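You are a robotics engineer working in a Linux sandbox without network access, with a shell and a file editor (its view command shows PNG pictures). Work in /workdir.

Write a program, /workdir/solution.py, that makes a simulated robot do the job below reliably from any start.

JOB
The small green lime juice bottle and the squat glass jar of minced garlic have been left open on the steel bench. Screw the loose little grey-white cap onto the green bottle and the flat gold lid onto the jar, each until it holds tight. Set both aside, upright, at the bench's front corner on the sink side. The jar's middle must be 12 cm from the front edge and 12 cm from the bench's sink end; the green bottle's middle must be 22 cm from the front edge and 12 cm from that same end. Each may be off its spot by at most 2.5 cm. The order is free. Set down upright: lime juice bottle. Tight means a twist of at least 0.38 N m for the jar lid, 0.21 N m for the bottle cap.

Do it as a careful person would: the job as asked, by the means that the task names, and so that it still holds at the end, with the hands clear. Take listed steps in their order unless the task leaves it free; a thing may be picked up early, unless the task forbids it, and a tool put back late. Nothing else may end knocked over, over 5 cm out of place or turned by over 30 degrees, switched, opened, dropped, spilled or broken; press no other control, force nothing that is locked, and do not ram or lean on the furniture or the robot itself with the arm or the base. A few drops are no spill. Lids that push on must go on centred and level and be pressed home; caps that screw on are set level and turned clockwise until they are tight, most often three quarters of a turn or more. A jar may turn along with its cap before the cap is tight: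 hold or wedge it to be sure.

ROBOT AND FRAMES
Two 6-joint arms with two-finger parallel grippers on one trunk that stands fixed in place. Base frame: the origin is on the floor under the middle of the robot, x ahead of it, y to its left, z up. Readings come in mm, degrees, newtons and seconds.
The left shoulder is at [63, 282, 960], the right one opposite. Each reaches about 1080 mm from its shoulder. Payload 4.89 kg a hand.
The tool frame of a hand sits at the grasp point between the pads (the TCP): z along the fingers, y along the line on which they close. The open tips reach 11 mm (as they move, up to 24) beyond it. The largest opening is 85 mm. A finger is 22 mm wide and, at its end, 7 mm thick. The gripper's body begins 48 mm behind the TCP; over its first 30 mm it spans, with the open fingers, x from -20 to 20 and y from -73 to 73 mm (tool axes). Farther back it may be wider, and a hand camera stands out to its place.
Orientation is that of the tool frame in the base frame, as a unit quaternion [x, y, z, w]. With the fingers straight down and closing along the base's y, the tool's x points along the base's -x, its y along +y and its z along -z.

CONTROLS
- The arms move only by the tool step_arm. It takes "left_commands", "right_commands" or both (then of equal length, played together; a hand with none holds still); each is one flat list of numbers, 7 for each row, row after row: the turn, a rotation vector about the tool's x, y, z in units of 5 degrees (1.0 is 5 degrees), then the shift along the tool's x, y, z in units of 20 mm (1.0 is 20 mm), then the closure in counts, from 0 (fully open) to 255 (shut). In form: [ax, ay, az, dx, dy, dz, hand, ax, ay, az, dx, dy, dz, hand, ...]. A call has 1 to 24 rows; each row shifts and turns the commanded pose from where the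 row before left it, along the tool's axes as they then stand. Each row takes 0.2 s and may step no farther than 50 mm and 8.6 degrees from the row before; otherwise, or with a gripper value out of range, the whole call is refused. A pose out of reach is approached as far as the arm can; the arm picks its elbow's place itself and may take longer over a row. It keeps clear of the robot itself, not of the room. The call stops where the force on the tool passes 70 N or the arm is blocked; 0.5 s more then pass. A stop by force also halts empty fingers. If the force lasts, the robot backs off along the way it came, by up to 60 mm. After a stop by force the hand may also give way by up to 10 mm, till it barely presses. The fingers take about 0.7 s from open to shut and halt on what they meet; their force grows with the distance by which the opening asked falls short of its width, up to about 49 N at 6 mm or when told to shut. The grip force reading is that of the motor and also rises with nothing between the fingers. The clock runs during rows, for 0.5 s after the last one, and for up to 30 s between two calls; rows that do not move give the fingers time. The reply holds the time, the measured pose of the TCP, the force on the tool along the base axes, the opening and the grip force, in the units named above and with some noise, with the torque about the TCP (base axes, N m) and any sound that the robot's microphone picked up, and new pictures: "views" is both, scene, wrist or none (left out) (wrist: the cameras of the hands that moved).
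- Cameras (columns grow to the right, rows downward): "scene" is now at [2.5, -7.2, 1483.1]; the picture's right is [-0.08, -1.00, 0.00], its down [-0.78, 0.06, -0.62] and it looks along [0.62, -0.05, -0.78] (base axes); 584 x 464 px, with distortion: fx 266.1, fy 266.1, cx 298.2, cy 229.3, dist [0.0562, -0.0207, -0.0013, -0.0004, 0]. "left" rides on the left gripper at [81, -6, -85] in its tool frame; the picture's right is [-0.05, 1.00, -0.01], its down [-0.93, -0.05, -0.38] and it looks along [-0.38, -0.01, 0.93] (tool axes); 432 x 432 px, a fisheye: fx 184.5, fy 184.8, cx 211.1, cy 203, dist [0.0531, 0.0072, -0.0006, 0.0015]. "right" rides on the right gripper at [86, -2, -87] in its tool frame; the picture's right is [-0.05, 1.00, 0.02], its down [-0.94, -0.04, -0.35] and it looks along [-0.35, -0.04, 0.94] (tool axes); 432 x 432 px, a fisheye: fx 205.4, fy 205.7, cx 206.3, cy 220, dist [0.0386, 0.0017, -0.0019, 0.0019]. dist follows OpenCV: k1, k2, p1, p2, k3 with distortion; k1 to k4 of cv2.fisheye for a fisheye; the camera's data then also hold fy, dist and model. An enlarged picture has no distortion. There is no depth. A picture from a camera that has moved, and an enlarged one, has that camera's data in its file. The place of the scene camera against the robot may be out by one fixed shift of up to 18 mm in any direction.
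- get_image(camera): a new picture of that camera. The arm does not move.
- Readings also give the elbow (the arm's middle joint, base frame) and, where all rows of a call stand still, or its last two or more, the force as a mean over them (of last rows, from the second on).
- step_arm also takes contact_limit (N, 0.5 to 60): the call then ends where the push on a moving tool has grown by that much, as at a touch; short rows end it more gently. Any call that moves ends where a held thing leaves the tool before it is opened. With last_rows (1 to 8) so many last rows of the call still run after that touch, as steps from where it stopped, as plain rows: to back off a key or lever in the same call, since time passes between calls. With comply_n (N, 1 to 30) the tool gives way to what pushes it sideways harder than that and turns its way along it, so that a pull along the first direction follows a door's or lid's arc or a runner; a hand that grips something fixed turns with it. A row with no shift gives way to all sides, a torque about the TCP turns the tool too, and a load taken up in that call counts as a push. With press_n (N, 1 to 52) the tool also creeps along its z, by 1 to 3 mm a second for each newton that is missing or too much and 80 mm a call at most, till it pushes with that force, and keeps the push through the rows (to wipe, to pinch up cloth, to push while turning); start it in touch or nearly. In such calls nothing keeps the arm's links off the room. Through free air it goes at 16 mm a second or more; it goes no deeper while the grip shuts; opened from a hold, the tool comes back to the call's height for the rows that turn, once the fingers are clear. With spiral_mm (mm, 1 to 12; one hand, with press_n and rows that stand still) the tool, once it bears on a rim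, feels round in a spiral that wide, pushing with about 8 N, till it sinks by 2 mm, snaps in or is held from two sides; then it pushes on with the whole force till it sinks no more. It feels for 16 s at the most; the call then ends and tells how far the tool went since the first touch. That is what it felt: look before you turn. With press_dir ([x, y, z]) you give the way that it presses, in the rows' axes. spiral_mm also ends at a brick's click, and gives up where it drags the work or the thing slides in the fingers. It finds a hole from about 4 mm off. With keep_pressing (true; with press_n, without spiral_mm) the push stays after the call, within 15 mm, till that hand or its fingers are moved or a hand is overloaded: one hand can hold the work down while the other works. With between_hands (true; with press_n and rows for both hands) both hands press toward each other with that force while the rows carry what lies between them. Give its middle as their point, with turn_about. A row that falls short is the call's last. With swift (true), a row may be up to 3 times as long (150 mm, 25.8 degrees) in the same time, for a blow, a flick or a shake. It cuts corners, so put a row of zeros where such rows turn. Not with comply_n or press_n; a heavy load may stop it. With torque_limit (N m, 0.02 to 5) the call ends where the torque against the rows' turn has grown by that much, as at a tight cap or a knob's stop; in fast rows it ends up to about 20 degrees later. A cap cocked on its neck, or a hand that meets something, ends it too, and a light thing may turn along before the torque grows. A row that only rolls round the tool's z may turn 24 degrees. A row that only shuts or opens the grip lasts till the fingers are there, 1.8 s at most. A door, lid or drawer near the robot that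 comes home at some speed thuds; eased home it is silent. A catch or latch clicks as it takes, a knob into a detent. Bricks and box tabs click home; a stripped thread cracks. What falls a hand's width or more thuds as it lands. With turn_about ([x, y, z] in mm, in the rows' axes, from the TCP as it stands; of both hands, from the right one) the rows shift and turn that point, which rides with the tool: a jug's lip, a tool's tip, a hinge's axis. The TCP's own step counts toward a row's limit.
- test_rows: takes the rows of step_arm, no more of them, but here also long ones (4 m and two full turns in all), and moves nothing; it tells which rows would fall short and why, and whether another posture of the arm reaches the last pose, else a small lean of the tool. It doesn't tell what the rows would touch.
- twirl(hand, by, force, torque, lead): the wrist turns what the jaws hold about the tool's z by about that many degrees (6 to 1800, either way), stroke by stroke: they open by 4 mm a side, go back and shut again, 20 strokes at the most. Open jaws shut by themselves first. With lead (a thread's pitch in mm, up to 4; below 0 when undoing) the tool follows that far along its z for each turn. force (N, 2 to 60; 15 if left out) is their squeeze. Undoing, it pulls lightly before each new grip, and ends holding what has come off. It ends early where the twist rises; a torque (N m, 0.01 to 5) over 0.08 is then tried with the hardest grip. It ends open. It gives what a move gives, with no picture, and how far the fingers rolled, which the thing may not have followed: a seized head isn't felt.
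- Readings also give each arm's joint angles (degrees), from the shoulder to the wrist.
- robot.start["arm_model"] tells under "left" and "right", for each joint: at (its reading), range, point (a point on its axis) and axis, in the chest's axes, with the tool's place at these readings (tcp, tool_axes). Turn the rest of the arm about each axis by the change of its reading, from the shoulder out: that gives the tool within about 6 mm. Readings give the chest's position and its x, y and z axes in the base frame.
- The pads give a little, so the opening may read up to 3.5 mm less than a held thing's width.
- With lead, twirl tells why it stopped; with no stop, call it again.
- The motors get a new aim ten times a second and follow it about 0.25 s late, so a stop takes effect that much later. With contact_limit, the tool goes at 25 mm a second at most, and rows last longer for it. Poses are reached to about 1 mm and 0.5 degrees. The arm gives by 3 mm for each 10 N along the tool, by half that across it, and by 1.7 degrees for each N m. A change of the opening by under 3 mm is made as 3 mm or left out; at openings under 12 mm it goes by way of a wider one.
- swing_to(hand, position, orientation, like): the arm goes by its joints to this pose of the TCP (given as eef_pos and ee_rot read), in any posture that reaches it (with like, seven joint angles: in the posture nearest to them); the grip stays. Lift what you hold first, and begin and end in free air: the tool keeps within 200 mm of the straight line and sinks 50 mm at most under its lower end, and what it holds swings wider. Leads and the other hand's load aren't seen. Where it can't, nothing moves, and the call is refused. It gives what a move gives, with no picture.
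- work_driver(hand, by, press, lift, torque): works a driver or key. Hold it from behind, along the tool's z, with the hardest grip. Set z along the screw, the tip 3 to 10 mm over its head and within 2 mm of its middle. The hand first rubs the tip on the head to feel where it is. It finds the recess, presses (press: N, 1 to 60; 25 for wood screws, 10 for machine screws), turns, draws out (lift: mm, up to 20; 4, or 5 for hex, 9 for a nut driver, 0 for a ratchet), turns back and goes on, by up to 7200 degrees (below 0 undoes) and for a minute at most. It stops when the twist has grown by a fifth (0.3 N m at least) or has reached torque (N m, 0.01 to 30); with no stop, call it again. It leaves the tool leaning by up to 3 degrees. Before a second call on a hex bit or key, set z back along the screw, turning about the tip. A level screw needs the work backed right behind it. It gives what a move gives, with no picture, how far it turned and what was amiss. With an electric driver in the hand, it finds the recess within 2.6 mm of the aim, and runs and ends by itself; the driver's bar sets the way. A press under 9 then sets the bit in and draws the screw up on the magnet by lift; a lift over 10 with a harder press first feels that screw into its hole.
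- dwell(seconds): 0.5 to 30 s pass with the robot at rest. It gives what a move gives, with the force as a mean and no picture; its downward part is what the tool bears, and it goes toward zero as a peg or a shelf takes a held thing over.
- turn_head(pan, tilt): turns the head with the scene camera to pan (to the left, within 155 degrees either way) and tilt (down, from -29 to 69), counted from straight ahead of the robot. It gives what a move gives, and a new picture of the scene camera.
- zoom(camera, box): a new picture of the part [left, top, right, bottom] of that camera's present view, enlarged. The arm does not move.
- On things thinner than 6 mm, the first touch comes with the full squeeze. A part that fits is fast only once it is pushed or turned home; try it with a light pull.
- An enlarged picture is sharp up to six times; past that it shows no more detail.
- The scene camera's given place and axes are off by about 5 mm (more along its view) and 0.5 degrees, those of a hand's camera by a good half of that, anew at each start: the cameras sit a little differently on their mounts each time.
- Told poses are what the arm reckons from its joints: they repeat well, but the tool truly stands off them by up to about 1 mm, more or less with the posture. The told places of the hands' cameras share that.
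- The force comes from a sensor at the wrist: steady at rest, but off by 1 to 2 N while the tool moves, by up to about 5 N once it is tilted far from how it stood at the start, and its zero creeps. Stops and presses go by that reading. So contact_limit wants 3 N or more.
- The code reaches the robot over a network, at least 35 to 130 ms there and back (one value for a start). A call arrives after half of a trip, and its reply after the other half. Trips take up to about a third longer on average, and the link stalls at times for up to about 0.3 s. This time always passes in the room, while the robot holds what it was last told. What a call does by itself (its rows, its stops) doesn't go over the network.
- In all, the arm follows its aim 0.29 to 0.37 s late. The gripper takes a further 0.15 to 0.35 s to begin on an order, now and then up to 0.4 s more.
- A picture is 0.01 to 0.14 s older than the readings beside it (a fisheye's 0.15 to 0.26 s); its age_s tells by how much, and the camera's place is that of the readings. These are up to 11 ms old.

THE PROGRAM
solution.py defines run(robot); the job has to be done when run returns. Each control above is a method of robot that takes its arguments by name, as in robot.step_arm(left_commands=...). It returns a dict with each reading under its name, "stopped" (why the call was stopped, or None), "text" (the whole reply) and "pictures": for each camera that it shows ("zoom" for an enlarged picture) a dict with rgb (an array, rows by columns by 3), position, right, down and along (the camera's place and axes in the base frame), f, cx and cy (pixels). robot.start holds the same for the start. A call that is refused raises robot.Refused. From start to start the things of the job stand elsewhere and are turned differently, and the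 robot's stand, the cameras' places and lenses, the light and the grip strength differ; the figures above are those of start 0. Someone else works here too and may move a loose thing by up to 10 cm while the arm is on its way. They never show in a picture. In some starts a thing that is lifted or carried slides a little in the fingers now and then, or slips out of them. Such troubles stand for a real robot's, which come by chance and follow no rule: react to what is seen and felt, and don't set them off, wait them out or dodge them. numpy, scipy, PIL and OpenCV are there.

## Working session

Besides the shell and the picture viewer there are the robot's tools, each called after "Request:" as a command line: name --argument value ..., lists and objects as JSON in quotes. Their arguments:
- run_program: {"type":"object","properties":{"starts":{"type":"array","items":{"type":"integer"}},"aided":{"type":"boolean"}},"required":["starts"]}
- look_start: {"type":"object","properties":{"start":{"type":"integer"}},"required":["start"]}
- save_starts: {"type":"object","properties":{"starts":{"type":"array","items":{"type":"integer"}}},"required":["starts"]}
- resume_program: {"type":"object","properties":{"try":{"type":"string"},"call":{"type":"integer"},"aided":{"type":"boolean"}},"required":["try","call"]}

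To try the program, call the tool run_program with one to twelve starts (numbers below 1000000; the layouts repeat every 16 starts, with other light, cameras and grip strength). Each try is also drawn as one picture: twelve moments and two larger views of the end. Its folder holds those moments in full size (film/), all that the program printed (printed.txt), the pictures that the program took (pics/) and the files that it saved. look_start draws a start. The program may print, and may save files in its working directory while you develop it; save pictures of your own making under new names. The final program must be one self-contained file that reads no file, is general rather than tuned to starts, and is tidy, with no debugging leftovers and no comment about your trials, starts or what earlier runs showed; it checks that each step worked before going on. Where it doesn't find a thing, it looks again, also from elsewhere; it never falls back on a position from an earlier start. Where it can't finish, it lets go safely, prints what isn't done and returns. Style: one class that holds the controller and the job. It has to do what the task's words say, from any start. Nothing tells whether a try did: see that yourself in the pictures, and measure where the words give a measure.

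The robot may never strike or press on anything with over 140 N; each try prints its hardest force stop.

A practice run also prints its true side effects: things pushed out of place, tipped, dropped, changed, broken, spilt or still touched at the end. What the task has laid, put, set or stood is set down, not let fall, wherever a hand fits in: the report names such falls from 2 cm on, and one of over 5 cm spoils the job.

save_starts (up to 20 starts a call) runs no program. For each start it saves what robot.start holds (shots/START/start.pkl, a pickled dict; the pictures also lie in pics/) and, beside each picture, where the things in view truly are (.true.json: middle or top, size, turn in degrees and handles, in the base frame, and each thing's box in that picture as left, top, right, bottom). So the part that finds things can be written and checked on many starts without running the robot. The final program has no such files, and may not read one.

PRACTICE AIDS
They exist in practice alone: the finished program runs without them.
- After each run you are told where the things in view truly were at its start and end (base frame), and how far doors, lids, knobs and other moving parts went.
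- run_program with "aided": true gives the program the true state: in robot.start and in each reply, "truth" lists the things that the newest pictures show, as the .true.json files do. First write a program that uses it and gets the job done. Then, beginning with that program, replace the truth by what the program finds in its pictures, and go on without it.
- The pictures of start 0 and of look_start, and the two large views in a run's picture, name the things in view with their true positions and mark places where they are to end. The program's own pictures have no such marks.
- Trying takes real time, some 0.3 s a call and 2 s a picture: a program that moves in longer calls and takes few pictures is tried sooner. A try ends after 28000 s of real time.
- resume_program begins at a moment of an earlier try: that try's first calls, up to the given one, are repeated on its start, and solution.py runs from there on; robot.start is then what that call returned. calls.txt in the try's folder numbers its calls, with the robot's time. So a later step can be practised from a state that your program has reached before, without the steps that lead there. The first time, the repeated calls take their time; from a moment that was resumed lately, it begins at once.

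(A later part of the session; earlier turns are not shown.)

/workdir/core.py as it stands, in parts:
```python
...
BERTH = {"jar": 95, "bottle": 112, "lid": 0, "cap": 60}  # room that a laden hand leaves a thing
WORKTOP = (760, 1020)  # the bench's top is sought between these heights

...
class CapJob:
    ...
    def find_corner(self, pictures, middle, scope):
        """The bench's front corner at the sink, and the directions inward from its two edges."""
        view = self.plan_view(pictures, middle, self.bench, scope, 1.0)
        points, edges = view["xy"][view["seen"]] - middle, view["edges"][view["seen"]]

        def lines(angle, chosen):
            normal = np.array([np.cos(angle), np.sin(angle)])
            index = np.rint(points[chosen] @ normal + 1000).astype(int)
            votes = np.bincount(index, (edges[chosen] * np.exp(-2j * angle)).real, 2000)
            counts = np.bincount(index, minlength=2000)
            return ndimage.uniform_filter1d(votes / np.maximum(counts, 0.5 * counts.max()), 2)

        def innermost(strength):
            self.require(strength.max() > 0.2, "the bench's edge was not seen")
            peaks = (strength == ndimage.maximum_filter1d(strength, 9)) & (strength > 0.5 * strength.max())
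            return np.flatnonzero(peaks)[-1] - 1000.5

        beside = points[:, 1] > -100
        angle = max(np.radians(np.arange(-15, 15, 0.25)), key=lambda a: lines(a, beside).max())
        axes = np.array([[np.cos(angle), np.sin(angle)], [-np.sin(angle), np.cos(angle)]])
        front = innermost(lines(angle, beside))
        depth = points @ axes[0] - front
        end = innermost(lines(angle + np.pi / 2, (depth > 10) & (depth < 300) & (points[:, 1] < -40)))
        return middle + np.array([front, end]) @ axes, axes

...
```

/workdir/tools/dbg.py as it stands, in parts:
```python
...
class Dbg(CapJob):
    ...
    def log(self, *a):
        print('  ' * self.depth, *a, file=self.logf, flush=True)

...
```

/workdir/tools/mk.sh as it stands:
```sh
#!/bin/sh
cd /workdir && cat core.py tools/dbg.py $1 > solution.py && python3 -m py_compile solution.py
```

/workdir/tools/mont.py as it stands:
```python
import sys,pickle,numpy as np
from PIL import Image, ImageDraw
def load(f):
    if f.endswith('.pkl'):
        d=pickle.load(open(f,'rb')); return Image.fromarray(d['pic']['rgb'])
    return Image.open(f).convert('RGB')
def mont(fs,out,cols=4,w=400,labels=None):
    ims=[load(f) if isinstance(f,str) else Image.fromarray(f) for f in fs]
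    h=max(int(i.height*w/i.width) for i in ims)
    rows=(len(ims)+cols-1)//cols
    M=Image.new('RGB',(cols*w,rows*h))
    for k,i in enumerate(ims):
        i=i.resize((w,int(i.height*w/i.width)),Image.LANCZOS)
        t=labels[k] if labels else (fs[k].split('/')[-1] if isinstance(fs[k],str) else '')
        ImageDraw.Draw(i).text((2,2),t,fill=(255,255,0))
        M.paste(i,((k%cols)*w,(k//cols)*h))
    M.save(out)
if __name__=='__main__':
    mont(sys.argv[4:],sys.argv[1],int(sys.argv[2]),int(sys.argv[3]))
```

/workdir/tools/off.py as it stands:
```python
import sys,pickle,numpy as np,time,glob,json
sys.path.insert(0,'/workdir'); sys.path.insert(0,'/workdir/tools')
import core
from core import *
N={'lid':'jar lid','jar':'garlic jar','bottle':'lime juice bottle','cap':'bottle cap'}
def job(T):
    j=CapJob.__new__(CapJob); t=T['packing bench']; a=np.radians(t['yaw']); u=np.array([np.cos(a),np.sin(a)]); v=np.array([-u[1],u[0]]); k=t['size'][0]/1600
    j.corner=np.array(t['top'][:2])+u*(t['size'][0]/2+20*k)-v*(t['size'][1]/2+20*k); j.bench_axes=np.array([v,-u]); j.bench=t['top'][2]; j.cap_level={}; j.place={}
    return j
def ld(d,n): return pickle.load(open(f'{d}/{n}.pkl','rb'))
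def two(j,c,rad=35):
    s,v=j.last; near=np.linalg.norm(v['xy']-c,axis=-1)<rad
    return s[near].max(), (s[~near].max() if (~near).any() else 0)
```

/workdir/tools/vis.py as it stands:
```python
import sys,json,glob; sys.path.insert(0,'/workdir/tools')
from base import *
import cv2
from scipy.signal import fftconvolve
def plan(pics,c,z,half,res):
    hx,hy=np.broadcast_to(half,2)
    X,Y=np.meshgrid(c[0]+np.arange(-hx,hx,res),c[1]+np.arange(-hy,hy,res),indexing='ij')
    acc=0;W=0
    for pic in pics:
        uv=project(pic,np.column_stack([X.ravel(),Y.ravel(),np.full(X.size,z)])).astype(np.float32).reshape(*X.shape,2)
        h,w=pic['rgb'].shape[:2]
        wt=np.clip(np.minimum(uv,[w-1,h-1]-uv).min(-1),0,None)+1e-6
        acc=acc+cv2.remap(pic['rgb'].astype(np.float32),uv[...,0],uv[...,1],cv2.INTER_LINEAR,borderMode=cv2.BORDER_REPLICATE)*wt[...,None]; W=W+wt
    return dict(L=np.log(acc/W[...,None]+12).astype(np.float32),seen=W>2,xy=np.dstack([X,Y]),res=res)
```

Request:
run_program --starts '[0]' --aided true

```text
start 0: the program ran to its end; ended at 407 s after 228 calls; force stops 0; side effects: none; picture: runs/010_start0/film.png
truly, at the start (base frame, mm): lime juice bottle middle [576.0, 268.0, 920.0], turned 132.0 degrees; garlic jar middle [741.0, 53.0, 899.0], turned -125.0 degrees; packing bench top [894.0, 429.0, 877.0], turned -86.0 degrees; bottle cap middle [615.0, 404.0, 888.0], turned -63.0 degrees; jar lid middle [666.0, -27.0, 882.0], turned -37.0 degrees; returned clamshell lid middle [885.0, 458.0, 940.0], turned to -0.0 degrees (shut 0.0, open 150.0); mouldy strawberry middle [862.0, 438.0, 893.0], turned -167.0 degrees; strawberry middle [880.0, 410.0, 895.0], turned 16.0 degrees; stirring paddle middle [818.0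, 70.0, 881.0], turned -84.0 degrees; strawberry middle [853.0, 500.0, 895.0], turned 17.0 degrees; returned clamshell middle [885.0, 458.0, 900.0], turned -73.0 degrees; strawberry middle [917.0, 414.0, 895.0], turned -162.0 degrees; strawberry middle [907.0, 469.0, 895.0], turned 17.0 degrees
truly, at the end (base frame, mm): lime juice bottle middle [751.0, -262.0, 920.0], turned 102.0 degrees; garlic jar middle [652.0, -269.0, 899.0], turned -170.0 degrees; packing bench top [894.0, 429.0, 877.0], turned -86.0 degrees; jar lid middle [652.0, -269.0, 919.0], turned -164.0 degrees
truly, parts that move: returned clamshell lid turns from 0 (shut) to 150 (open) degrees: -0 at the start, -0 to -0 on the way, -0 at the end; top supply cabinet drawer slides from 0 (shut) to 465 (open) mm: 0 at the start, 0 to 0 on the way, 0 at the end; second supply cabinet drawer slides from 0 (shut) to 465 (open) mm: 0 at the start, 0 to 0 on the way, 0 at the end; empty clamshell lid turns from 0 (shut) to 150 (open) degrees: -0 at the start, -0 to -0 on the way, -0 at the end
Both are closed tight and set aside.
calls 228 t 407.3 cpu 15 ['jar probes 2', 'jar twist 0.65/3', 'bottle probes 2', 'bottle twist 0.48/3'] {'jar': [651.31, -269.4], 'bottle': [751.03, -261.99]}
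```

View /workdir/runs/010_start0/film.png

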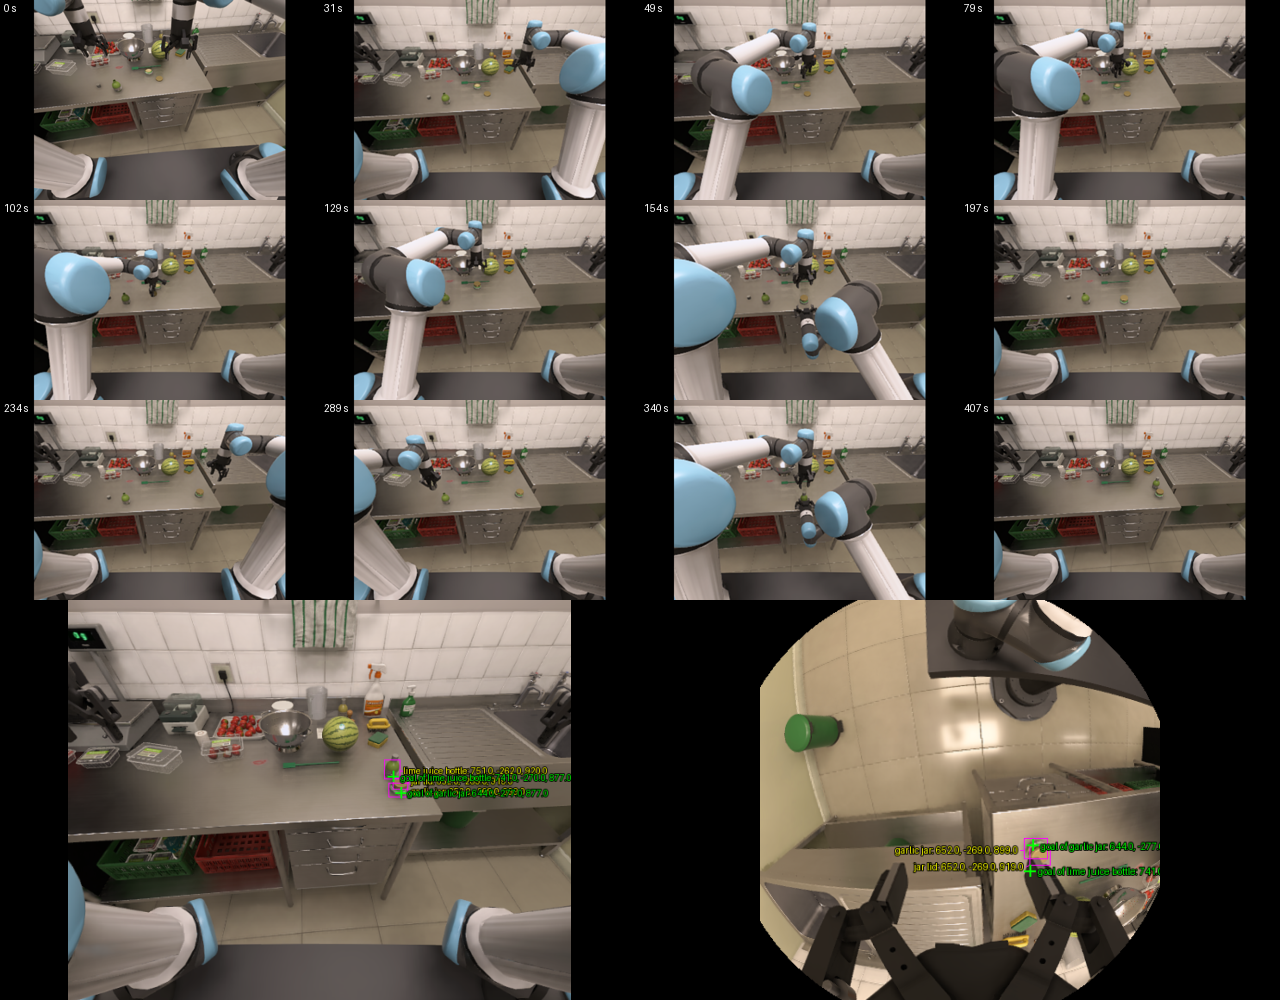

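```bash
cd /workdir && ls runs/010_start0 | head -20; f=$(find runs/010_start0 -name log.txt); grep -vE '^ *(>|#[0-9]+ zoom)' $f | grep -E '<|BENCH| T |contact|torque|press|dwell' | cut -c1-210 | head -150
```

```text
calls.txt
film
film.png
log.txt
pics
printed.txt
solution.py
z10.pkl
z107.pkl
z109.pkl
z111.pkl
z115.pkl
z124.pkl
z127.pkl
z129.pkl
z136.pkl
z138.pkl
z140.pkl
z142.pkl
z144.pkl
       T lime juice bottle [576.0, 268.0, 920.0] yaw 132.0 tilt 0 [877.0, 963.0] [54.0, 54.0, 86.0]
       T garlic jar [741.0, 53.0, 899.0] yaw -125.0 tilt 0 [877.0, 921.0] [64.0, 64.0, 44.0]
       T bottle cap [615.0, 404.0, 888.0] yaw -63.0 tilt 0 [877.0, 900.0] [24.0, 24.0, 23.0]
       T jar lid [666.0, -27.0, 882.0] yaw -37.0 tilt 0 [877.0, 887.0] [54.0, 54.0, 10.0]
   < clear_hands 
   < find_corner (array([ 531.23, -403.01]), array([[ 1.  ,  0.07],       [-0.07,  1.  ]]))
   #12 t24 r 24 {'contact_limit': 4} [752.6, -273.6, 919.2] yaw -0.1 F [-0.1, 0.1, -0.5] M [0.01, -0.02, 0.01] w 85.2  
   #13 t26 r 24 {'contact_limit': 4} [752.6, -273.8, 888.0] yaw -0.1 F [-0.7, 0.3, 1.1] M [-0.06, -0.03, 0.0] w 85.2 stopped in row 9 (right hand): the force on the tool changed by as much as was asked; the  
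   #15 t29 r 6 {'contact_limit': 4} [752.3, -273.7, 887.7] yaw -0.1 F [-0.3, 0.0, 0.8] M [0.01, -0.04, 0.02] w 85.2 stopped in row 5 (right hand): the force on the tool changed by as much as was asked; the  
   < find_corner (array([ 543.28, -401.27]), array([[ 1.  ,  0.07],       [-0.07,  1.  ]]))
   < find_corner (array([ 537.78, -394.66]), array([[ 1.  ,  0.07],       [-0.07,  1.  ]]))
   < survey 
 < find_bench 
 BENCH 877.0780212439576 [ 540.53 -397.96] [1.   0.07] [894.0, 429.0, 877.0] {'jar': array([741.05,  44.  ]), 'bottle': array([590.05, 262.  ]), 'lid': array([676.05, -37.  ]), 'cap': array([630.05, 401.  ])}
   < gather jar left place [741.05  44.  ] err [0.05, -9.0]
     < glance left jar True place [738.45  53.4 ] err [-2.55, 0.4]
       < measure left jar [738.52  54.1 ] place [738.45  53.4 ] err [-2.55, 0.4]
       < measure left jar [742.62  51.87] place [738.45  53.4 ] err [-2.55, 0.4]
     < pinpoint left jar  place [740.57  52.99] err [-0.43, -0.01]
   < sight left jar [740.57  52.99] place [740.57  52.99] err [-0.43, -0.01]
     #27 t59 l 17 {'contact_limit': 4} [740.4, 52.9, 943.7] yaw -18.4 F [-0.2, -0.1, 1.1] M [0.02, -0.06, 0.0] w 37.2 stopped in row 14 (left hand): the force on the tool changed by as much as was asked; the  
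   < feel_rim left jar 921.3472145660169 place [740.57  52.99] err [-0.43, -0.01]
     < measure left jar [739.26  54.16] place [740.57  52.99] err [-0.43, -0.01]
     < measure left jar [743.97  51.29] place [740.57  52.99] err [-0.43, -0.01]
   < pinpoint left jar  place [741.61  52.73] err [0.61, -0.27]
     < glance left lid True place [665.52 -28.04] err [-0.48, -1.04]
     < glance left lid True place [665.8  -26.28] err [-0.2, 0.72]
   < sight left lid [665.8  -26.28] place [665.8  -26.28] err [-0.2, 0.72]
     < measure left lid [668.03 -28.28] place [665.8  -26.28] err [-0.2, 0.72]
     < measure left lid [663.75 -25.68] place [665.8  -26.28] err [-0.2, 0.72]
   < pinpoint left lid  place [665.89 -26.98] err [-0.11, 0.02]
     < confirm left lid  place [665.89 -26.98] err [-0.11, 0.02]
     #45 t92 l 22 {'contact_limit': 4} [665.2, -27.1, 891.2] yaw -116.4 F [0.4, -0.3, 1.2] M [0.01, -0.01, 0.01] w 74.0 stopped in row 22 (left hand): the force on the tool changed by as much as was asked; the 
           T jar lid [665.0, -27.0, 882.0] yaw -37.0 tilt 0 [877.0, 887.0] 
   < grasp left lid 21.32113734454606 place [665.89 -26.98] err [0.89, 0.02]
   < cap_in_hand left lid [ 2.84  1.97 25.65] place [665.89 -26.98] err [0.89, 0.02]
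           T jar lid [665.0, -27.0, 899.0] yaw -37.0 tilt 0 [894.0, 904.0] 
           T jar lid [647.0, 79.0, 900.0] yaw 161.0 tilt 0 [895.0, 905.0] 
           T jar lid [645.0, 92.0, 900.0] yaw -174.0 tilt 0 [894.0, 905.0] 
           T jar lid [711.0, 128.0, 899.0] yaw -174.0 tilt 0 [894.0, 905.0] 
   < carry left 
         T jar lid [711.0, 128.0, 934.0] yaw -174.0 tilt 0 [929.0, 939.0] 
   < measure left jar [739.15  51.86] place [741.61  52.73] err [0.61, -0.27]
         T jar lid [742.0, 52.0, 933.0] yaw 151.0 tilt 0 [928.0, 939.0] 
   < cap_in_hand left lid [ 3.43  1.97 25.95] place [665.89 -26.98] err [-76.11, -78.98]
           T jar lid [742.0, 52.0, 930.0] yaw 151.0 tilt 0 [924.0, 935.0] 
     #58 t112 l 10 {'contact_limit': 3} [742.0, 52.6, 942.1] yaw 71.6 F [-0.3, 0.3, 0.7] M [-0.06, -0.03, 0.01] w 53.6 stopped in row 6 (left hand): the force on the tool changed by as much as was asked; the c 
           T jar lid [742.0, 52.0, 926.0] yaw 151.0 tilt 0 [921.0, 931.0] 
           T jar lid [742.0, 52.0, 930.0] yaw 151.0 tilt 0 [925.0, 935.0] 
           T jar lid [741.0, 53.0, 930.0] yaw 151.0 tilt 0 [925.0, 935.0] 
     #61 t116 l 10 {'contact_limit': 3} [741.0, 53.6, 938.0] yaw 71.6 F [-0.5, -0.2, 0.6] M [0.03, -0.06, -0.01] w 53.6 stopped in row 10 (left hand): the force on the tool changed by as much as was asked; the 
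           T jar lid [741.0, 53.0, 922.0] yaw 151.0 tilt 0 [917.0, 927.0] 
   < seat left jar  place [740.91  53.3 ] err [-0.09, 0.3]
   #62 t120 l 14 {'press_n': 5, 'torque_limit': 0.15} [741.9, 53.1, 936.1] yaw -138.2 F [-0.5, -0.4, 4.0] M [0.09, -0.03, 0.02] w 53.6  
         T garlic jar [742.0, 53.0, 899.0] yaw -138.0 tilt 0 [877.0, 921.0] 
         T jar lid [742.0, 53.0, 920.0] yaw -59.0 tilt 0 [915.0, 925.0] 
 < put_cap_on jar  place [740.91  53.3 ] err [-1.09, 0.3]
     < glance left jar True place [742.76  52.95] err [0.76, -0.05]
   < sight left jar [742.76  52.95] place [742.76  52.95] err [0.76, -0.05]
       < confirm left jar  place [742.76  52.95] err [0.76, -0.05]
       #71 t134 l 13 {'contact_limit': 4} [742.6, 52.8, 905.5] yaw 1.4 F [-0.3, 0.2, 0.0] M [-0.06, -0.06, 0.0] w 84.4  
     < grasp left jar 28.321978756042427 place [742.76  52.95] err [0.76, -0.05]
             T garlic jar [742.0, 53.0, 917.0] yaw -138.0 tilt 0 [895.0, 939.0] 
             T jar lid [742.0, 53.0, 938.0] yaw -59.0 tilt 0 [933.0, 943.0] 
             T garlic jar [581.0, -1.0, 916.0] yaw -135.0 tilt 0 [894.0, 939.0] 
             T jar lid [581.0, -1.0, 937.0] yaw -56.0 tilt 0 [932.0, 943.0] 
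     < carry left 
       #75 t142 l 11 {'contact_limit': 4} [581.6, -1.1, 905.6] yaw 4.4 F [0.0, 0.0, -2.2] M [-0.02, 0.0, 0.01] w 62.4 stopped in row 10 (left hand): the force on the tool changed by as much as was asked; the  
             T garlic jar [581.0, -1.0, 899.0] yaw -135.0 tilt 0 [877.0, 921.0] 
             T jar lid [581.0, -1.0, 920.0] yaw -56.0 tilt 0 [915.0, 925.0] 
     < put_down left 
   < relocate left jar  place [581.6  -1.1] err [0.6, -0.1]
     < glance left jar True place [581.86  -1.14] err [0.86, -0.14]
   < sight left jar [581.86  -1.14] place [581.86  -1.14] err [0.86, -0.14]
     < confirm left jar  place [581.86  -1.14] err [0.86, -0.14]
     #84 t157 r 15 {'contact_limit': 6} [582.7, -0.5, 897.7] yaw 4.3 F [-0.4, 0.2, 0.7] M [-0.11, 0.11, -0.05] w 85.2  
           T garlic jar [582.0, -1.0, 899.0] yaw -135.0 tilt 0 [877.0, 921.0] 
           T jar lid [582.0, -1.0, 920.0] yaw -56.0 tilt 0 [915.0, 925.0] 
   < hold right jar  place [581.86  -1.14] err [-0.14, -0.14]
   #88 t166 l 14 {'contact_limit': 4} [581.7, -1.4, 936.0] yaw 21.2 F [-0.6, 0.0, 0.6] M [-0.02, -0.09, 0.01] w 70.0  
     #89 dwell ('l', [-0.5, 0.0, 0.5], [-0.02, -0.08, 0.01]) ('r', [0.0, 0.9, 0.6], [-0.11, 0.1, -0.13]) 
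   < twist left 0.01
   #91 t176 l 24 {'torque_limit': 0.38} [581.7, -0.9, 935.9] yaw -50.8 F [-0.5, -0.2, -1.4] M [-0.02, -0.11, 0.1] w 53.6  
         T garlic jar [581.0, -1.0, 899.0] yaw -135.0 tilt 0 [877.0, 922.0] 
         T jar lid [581.0, -1.0, 920.0] yaw -128.0 tilt 0 [915.0, 925.0] 
   #92 t177 l 24 {'torque_limit': 0.38} [581.8, -1.3, 935.3] yaw -53.5 F [-0.4, 0.5, -0.1] M [-0.11, -0.08, 0.08] w 53.6 stopped in row 3 (left hand): the torque grew by the amount asked; the commanded pose is 
         T garlic jar [582.0, -1.0, 899.0] yaw -136.0 tilt 0 [877.0, 921.0] 
         T jar lid [582.0, -1.0, 919.0] yaw -131.0 tilt 0 [914.0, 924.0] 
         T garlic jar [582.0, -2.0, 899.0] yaw -137.0 tilt 0 [877.0, 921.0] 
         T jar lid [582.0, -2.0, 919.0] yaw -131.0 tilt 0 [914.0, 924.0] 
     #94 dwell ('l', [-1.0, 0.0, -0.1], [-0.06, -0.13, 0.42]) ('r', [0.0, 1.2, 0.3], [-0.16, 0.07, -0.52]) 
   < twist left 0.42
         T garlic jar [582.0, -1.0, 899.0] yaw -137.0 tilt 0 [877.0, 921.0] 
         T jar lid [582.0, -1.0, 919.0] yaw -132.0 tilt 0 [914.0, 924.0] 
     #96 dwell ('l', [-1.0, -2.4, 0.1], [-0.07, -0.08, 0.65]) ('r', [0.1, 2.7, 0.5], [-0.13, 0.1, -0.7]) 
   < twist left 0.65
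         T jar lid [582.0, -1.0, 919.0] yaw -130.0 tilt 0 [914.0, 924.0] 
         T garlic jar [581.0, -1.0, 899.0] yaw -136.0 tilt 0 [877.0, 921.0] 
         T jar lid [581.0, -1.0, 919.0] yaw -130.0 tilt 0 [914.0, 924.0] 
           T garlic jar [582.0, -1.0, 899.0] yaw -136.0 tilt 0 [877.0, 921.0] 
           T jar lid [582.0, -1.0, 919.0] yaw -130.0 tilt 0 [914.0, 924.0] 
   < end_hold 
 < tighten jar  place [581.86  -1.14] err [-0.14, -0.14]
     < glance right jar True place [585.46  -4.14] err [3.46, -3.14]
       < measure right jar [586.22  -3.7 ] place [585.46  -4.14] err [3.46, -3.14]
       < measure right jar [577.52   1.25] place [585.46  -4.14] err [3.46, -3.14]
     < pinpoint right jar  place [581.87  -1.23] err [-0.13, -0.23]
   < sight right jar [581.87  -1.23] place [581.87  -1.23] err [-0.13, -0.23]
       < confirm right jar  place [581.87  -1.23] err [-0.13, -0.23]
       #116 t219 r 13 {'contact_limit': 4} [581.5, -0.9, 906.7] yaw 38.5 F [0.0, 0.3, -0.2] M [-0.06, 0.0, 0.01] w 85.2  
             T garlic jar [581.0, -1.0, 899.0] yaw -136.0 tilt 0 [877.0, 921.0] 
             T jar lid [581.0, -1.0, 919.0] yaw -130.0 tilt 0 [914.0, 924.0] 
     < grasp right jar 29.721978756042404 place [581.87  -1.23] err [0.87, -0.23]
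             T garlic jar [581.0, -1.0, 917.0] yaw -136.0 tilt 0 [894.0, 939.0] 
             T jar lid [581.0, -1.0, 937.0] yaw -130.0 tilt 0 [932.0, 942.0] 
             T garlic jar [651.0, -270.0, 916.0] yaw -170.0 tilt 0 [894.0, 939.0] 
             T jar lid [651.0, -270.0, 937.0] yaw -164.0 tilt 0 [931.0, 942.0] 
     < carry right 
       #120 t228 r 11 {'contact_limit': 4} [651.9, -269.1, 906.9] yaw 4.5 F [-0.3, 0.1, -2.2] M [-0.02, -0.05, 0.02] w 63.2 stopped in row 10 (right hand): the force on the tool changed by as much as was asked;
             T garlic jar [652.0, -269.0, 899.0] yaw -170.0 tilt 0 [876.0, 921.0] 
             T jar lid [652.0, -269.0, 919.0] yaw -164.0 tilt 0 [914.0, 925.0] 
     < put_down right 
   < relocate right jar  place [ 651.9 -269.1] err [-0.1, -0.1]
     < glance right jar True place [ 652.57 -269.85] err [0.57, -0.85]
   < sight right jar [ 652.57 -269.85] place [ 652.57 -269.85] err [0.57, -0.85]
 < set_aside jar  place [ 652.57 -269.85] err [0.57, -0.85]
   < gather bottle left place [590.05 262.  ] err [14.05, -6.0]
     < glance left bottle True place [576.98 267.29] err [0.98, -0.71]
     < glance left bottle True place [575.9  267.78] err [-0.1, -0.22]
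   < sight left bottle [575.9  267.78] place [575.9  267.78] err [-0.1, -0.22]
     #133 t251 l 17 {'contact_limit': 4} [576.1, 267.8, 986.9] yaw -36.5 F [-0.2, 0.1, 1.0] M [-0.03, -0.03, 0.01] w 7.6 stopped in row 12 (left hand): the force on the tool changed by as much as was asked; the
   < feel_rim left bottle 962.8655843130356 place [575.9  267.78] err [-0.1, -0.22]
     < measure left bottle [578.73 267.4 ] place [575.9  267.78] err [-0.1, -0.22]
     < measure left bottle [573.73 269.08] place [575.9  267.78] err [-0.1, -0.22]
   < pinpoint left bottle  place [576.23 268.24] err [0.23, 0.24]
     < glance left cap True place [614.68 403.9 ] err [-0.32, -0.1]
     < glance left cap True place [614.3 403.8] err [-0.7, -0.2]
   < sight left cap [614.3 403.8] place [614.3 403.8] err [-0.7, -0.2]
     < measure left cap [612.39 403.88] place [614.3 403.8] err [-0.7, -0.2]
     < measure left cap [617.71 403.82] place [614.3 403.8] err [-0.7, -0.2]
   < pinpoint left cap  place [615.05 403.85] err [0.05, -0.15]
     < confirm left cap  place [615.05 403.85] err [0.05, -0.15]
     #151 t281 l 24 {'contact_limit': 4} [614.5, 403.4, 898.3] yaw -1.6 F [0.1, 0.4, 0.9] M [-0.07, -0.02, -0.01] w 43.6 stopped in row 24 (left hand): the force on the tool changed by as much as was asked; the
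           T bottle cap [615.0, 403.0, 888.0] yaw -63.0 tilt 0 [877.0, 900.0] 
   < grasp left cap 26.84888888888895 place [615.05 403.85] err [0.05, 0.85]
   < cap_in_hand left cap [ 2.89  1.61 11.7 ] place [615.05 403.85] err [0.05, 0.85]
           T bottle cap [615.0, 403.0, 905.0] yaw -63.0 tilt 0 [894.0, 917.0] 
           T bottle cap [612.0, 342.0, 906.0] yaw -3.0 tilt 0 [894.0, 917.0] 
   < carry left 
         T bottle cap [612.0, 342.0, 981.0] yaw -3.0 tilt 0 [970.0, 993.0] 
```

```bash
cd /workdir && cat > /tmp/b.py <<'E'
import sys; sys.path.insert(0,'tools')
from off import *
from mont import mont
from vis import plan
ims=[]
for n in ['z8','z10']:
    d=ld('runs/010_start0',n)
    q=plan([d['pic']],(540,-398),877,30,.1)
    im=np.clip(np.exp(q['L'])-12,0,255).astype(np.uint8)
    for k in range(0,600,50): im[k,::6]=255,0,0; im[::6,k]=255,0,0
    ims.append(im[::-1,::-1])
mont(ims,'/tmp/m2.png',2,600)
print(d['T']['packing bench'])
E
python3 /tmp/b.py;  f=runs/010_start0/log.txt; grep -vE '^ *(>|#[0-9]+ zoom)' $f | grep -E '<|BENCH| T |contact|torque|press|dwell' | cut -c1-170 | sed -n '151,215p'
```

```text
{'name': 'packing bench', 'top': [894.0, 429.0, 877.0], 'size': [1566.0, 802.0], 'yaw': -86.0}
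   < measure left bottle [574.03 268.96] place [576.23 268.24] err [0.23, 0.24]
         T bottle cap [576.0, 267.0, 981.0] yaw 22.0 tilt 0 [969.0, 993.0] 
   < cap_in_hand left cap [ 2.93  1.63 11.85] place [615.05 403.85] err [39.05, 136.85]
           T bottle cap [576.0, 267.0, 977.0] yaw 22.0 tilt 0 [966.0, 989.0] 
     #162 t294 l 13 {'contact_limit': 3} [576.5, 267.1, 989.5] yaw 83.7 F [-0.2, 0.5, 0.8] M [-0.1, -0.02, 0.0] w 24.4 stopped in row 6 (left hand): the force on the tool
           T bottle cap [577.0, 267.0, 974.0] yaw 22.0 tilt 0 [963.0, 986.0] 
           T bottle cap [576.0, 267.0, 977.0] yaw 22.0 tilt 0 [966.0, 989.0] 
     #165 t299 l 13 {'contact_limit': 3} [576.0, 267.0, 980.7] yaw 83.5 F [-0.2, 0.6, 0.5] M [-0.06, -0.02, 0.0] w 24.4 stopped in row 13 (left hand): the force on the to
           T bottle cap [576.0, 267.0, 965.0] yaw 22.0 tilt 0 [954.0, 977.0] 
   < seat left bottle  place [576.07 267.51] err [0.07, -0.49]
   #166 t303 l 14 {'press_n': 5, 'torque_limit': 0.15} [576.1, 266.8, 978.6] yaw -126.6 F [1.0, 0.5, 2.8] M [-0.13, -0.04, 0.01] w 24.4  
         T lime juice bottle [576.0, 267.0, 920.0] yaw 126.0 tilt 0 [876.0, 963.0] 
         T bottle cap [576.0, 267.0, 963.0] yaw 172.0 tilt 0 [952.0, 975.0] 
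 < put_cap_on bottle  place [576.07 267.51] err [0.07, 0.51]
     < glance left bottle True place [576.57 265.94] err [0.57, -1.06]
   < sight left bottle [576.57 265.94] place [576.57 265.94] err [0.57, -1.06]
       < confirm left bottle  place [576.57 265.94] err [0.57, -1.06]
       #175 t315 l 8 {'contact_limit': 4} [576.6, 266.1, 978.2] yaw -46.5 F [0.2, 0.4, 0.2] M [-0.08, 0.02, 0.02] w 45.2  
     < grasp left bottle 101.2219787560424 place [576.57 265.94] err [0.57, -1.06]
             T lime juice bottle [576.0, 267.0, 937.0] yaw 126.0 tilt 0 [894.0, 981.0] 
             T bottle cap [576.0, 267.0, 981.0] yaw 172.0 tilt 0 [969.0, 992.0] 
             T lime juice bottle [580.0, 0.0, 937.0] yaw 177.0 tilt 0 [894.0, 981.0] 
             T bottle cap [580.0, 0.0, 981.0] yaw -137.0 tilt 0 [969.0, 992.0] 
     < carry left 
       #179 t323 l 11 {'contact_limit': 4} [581.0, -0.2, 978.3] yaw 4.1 F [-0.4, 0.6, 0.6] M [-0.08, -0.01, 0.01] w 24.4 stopped in row 10 (left hand): the force on the t
             T lime juice bottle [580.0, 0.0, 920.0] yaw 177.0 tilt 0 [877.0, 963.0] 
             T bottle cap [580.0, 0.0, 963.0] yaw -137.0 tilt 0 [952.0, 975.0] 
     < put_down left 
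   < relocate left bottle  place [581.   -0.2] err [1.0, -0.2]
     < glance left bottle True place [580.    -0.12] err [0.0, -0.12]
   < sight left bottle [580.    -0.12] place [580.    -0.12] err [0.0, -0.12]
     < confirm left bottle  place [580.    -0.12] err [0.0, -0.12]
     #188 t338 r 15 {'contact_limit': 6} [580.7, -0.3, 898.1] yaw 4.4 F [-0.3, 0.4, 0.8] M [-0.13, 0.16, -0.05] w 85.2  
   < hold right bottle  place [580.    -0.12] err [0.0, -0.12]
   #192 t347 l 15 {'contact_limit': 4} [579.9, -0.3, 978.9] yaw 21.0 F [0.3, 0.0, 0.2] M [-0.02, 0.03, 0.01] w 39.2  
     #193 dwell ('l', [0.2, 0.1, 0.2], [-0.04, 0.02, 0.02]) ('r', [-0.4, 0.4, 0.8], [-0.11, 0.13, -0.08]) 
   < twist left 0.02
   #195 t355 l 24 {'torque_limit': 0.21} [580.1, -0.8, 978.7] yaw -45.8 F [0.0, -0.3, 0.0] M [-0.07, 0.05, 0.04] w 24.0 stopped in row 24 (left hand): the torque grew by 
         T lime juice bottle [580.0, -1.0, 920.0] yaw 176.0 tilt 0 [877.0, 963.0] 
         T bottle cap [580.0, -1.0, 963.0] yaw 156.0 tilt 0 [951.0, 974.0] 
     #197 dwell ('l', [-0.1, 0.4, 0.0], [-0.05, -0.01, 0.28]) ('r', [-0.5, 0.4, 0.5], [-0.13, 0.09, -0.36]) 
   < twist left 0.28
     #199 dwell ('l', [0.3, 0.0, 0.4], [-0.05, 0.06, 0.48]) ('r', [0.0, 0.6, 0.4], [-0.12, 0.11, -0.55]) 
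   < twist left 0.48
         T bottle cap [581.0, -1.0, 963.0] yaw 156.0 tilt 0 [951.0, 974.0] 
           T bottle cap [580.0, -1.0, 962.0] yaw 156.0 tilt 0 [951.0, 974.0] 
   < end_hold 
 < tighten bottle  place [580.    -0.12] err [0.0, 0.88]
     < glance right bottle True place [581.05  -0.66] err [1.05, 0.34]
   < sight right bottle [581.05  -0.66] place [581.05  -0.66] err [1.05, 0.34]
       < confirm right bottle  place [581.05  -0.66] err [1.05, 0.34]
       #214 t386 r 8 {'contact_limit': 4} [580.9, -0.6, 978.1] yaw 78.4 F [0.2, 0.6, -0.2] M [-0.11, 0.05, 0.02] w 44.8  
             T lime juice bottle [581.0, -1.0, 920.0] yaw 176.0 tilt 0 [877.0, 963.0] 
             T bottle cap [581.0, -1.0, 962.0] yaw 156.0 tilt 0 [951.0, 974.0] 
     < grasp right bottle 101.02197875604247 place [581.05  -0.66] err [0.05, 0.34]
             T lime juice bottle [580.0, -1.0, 938.0] yaw 176.0 tilt 0 [894.0, 981.0] 
             T bottle cap [581.0, -1.0, 980.0] yaw 156.0 tilt 0 [969.0, 992.0] 
             T lime juice bottle [727.0, -202.0, 937.0] yaw 102.0 tilt 0 [894.0, 980.0] 
             T bottle cap [727.0, -202.0, 980.0] yaw 82.0 tilt 0 [968.0, 991.0] 
             T lime juice bottle [751.0, -262.0, 937.0] yaw 102.0 tilt 0 [894.0, 980.0] 
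             T bottle cap [751.0, -262.0, 980.0] yaw 82.0 tilt 0 [968.0, 991.0] 
     < carry right 
       #219 t396 r 11 {'contact_limit': 4} [751.5, -262.3, 978.0] yaw 4.2 F [-0.7, 0.9, 0.4] M [-0.13, -0.05, 0.01] w 24.0 stopped in row 10 (right hand): the force on th
             T lime juice bottle [751.0, -262.0, 920.0] yaw 102.0 tilt 0 [877.0, 963.0] 
             T bottle cap [751.0, -262.0, 962.0] yaw 82.0 tilt 0 [951.0, 974.0] 
```

View /tmp/m2.png

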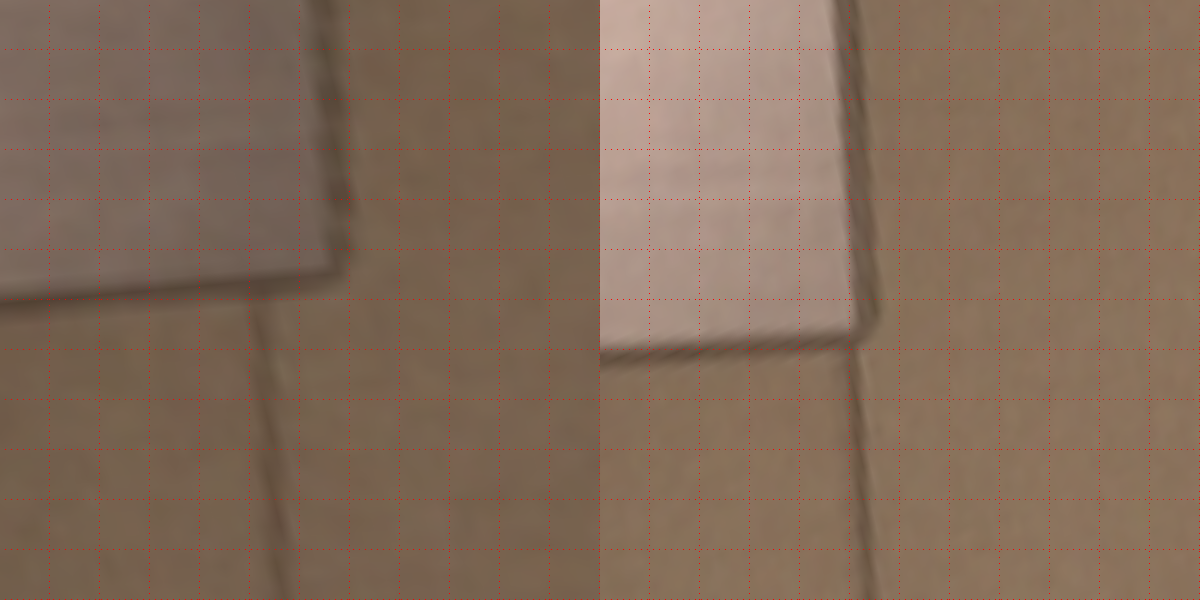

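```bash
cd /workdir && python3 - <<'E'
s=open('core.py').read()
s=s.replace("return middle + np.array([front, end]) @ axes, axes","return middle + (np.array([front, end]) - BEVEL) @ axes, axes")
s=s.replace("WORKTOP = (760, 1020)","BEVEL = 4  # width of the bench's rounded edge\nWORKTOP = (760, 1020)")
open('core.py','w').write(s)
E
tools/mk.sh; cat > tools/lg.sh <<'E'
#!/bin/sh
grep -vE '^ *(>|#[0-9]+ zoom)' $1/log.txt | sed 's/stopped in row \([0-9]*\) ([a-z]* hand): the force on the tool changed.*/TOUCH \1/; s/  */ /g' | cut -c1-190
E
chmod +x tools/lg.sh
```

```text
(no output)
```

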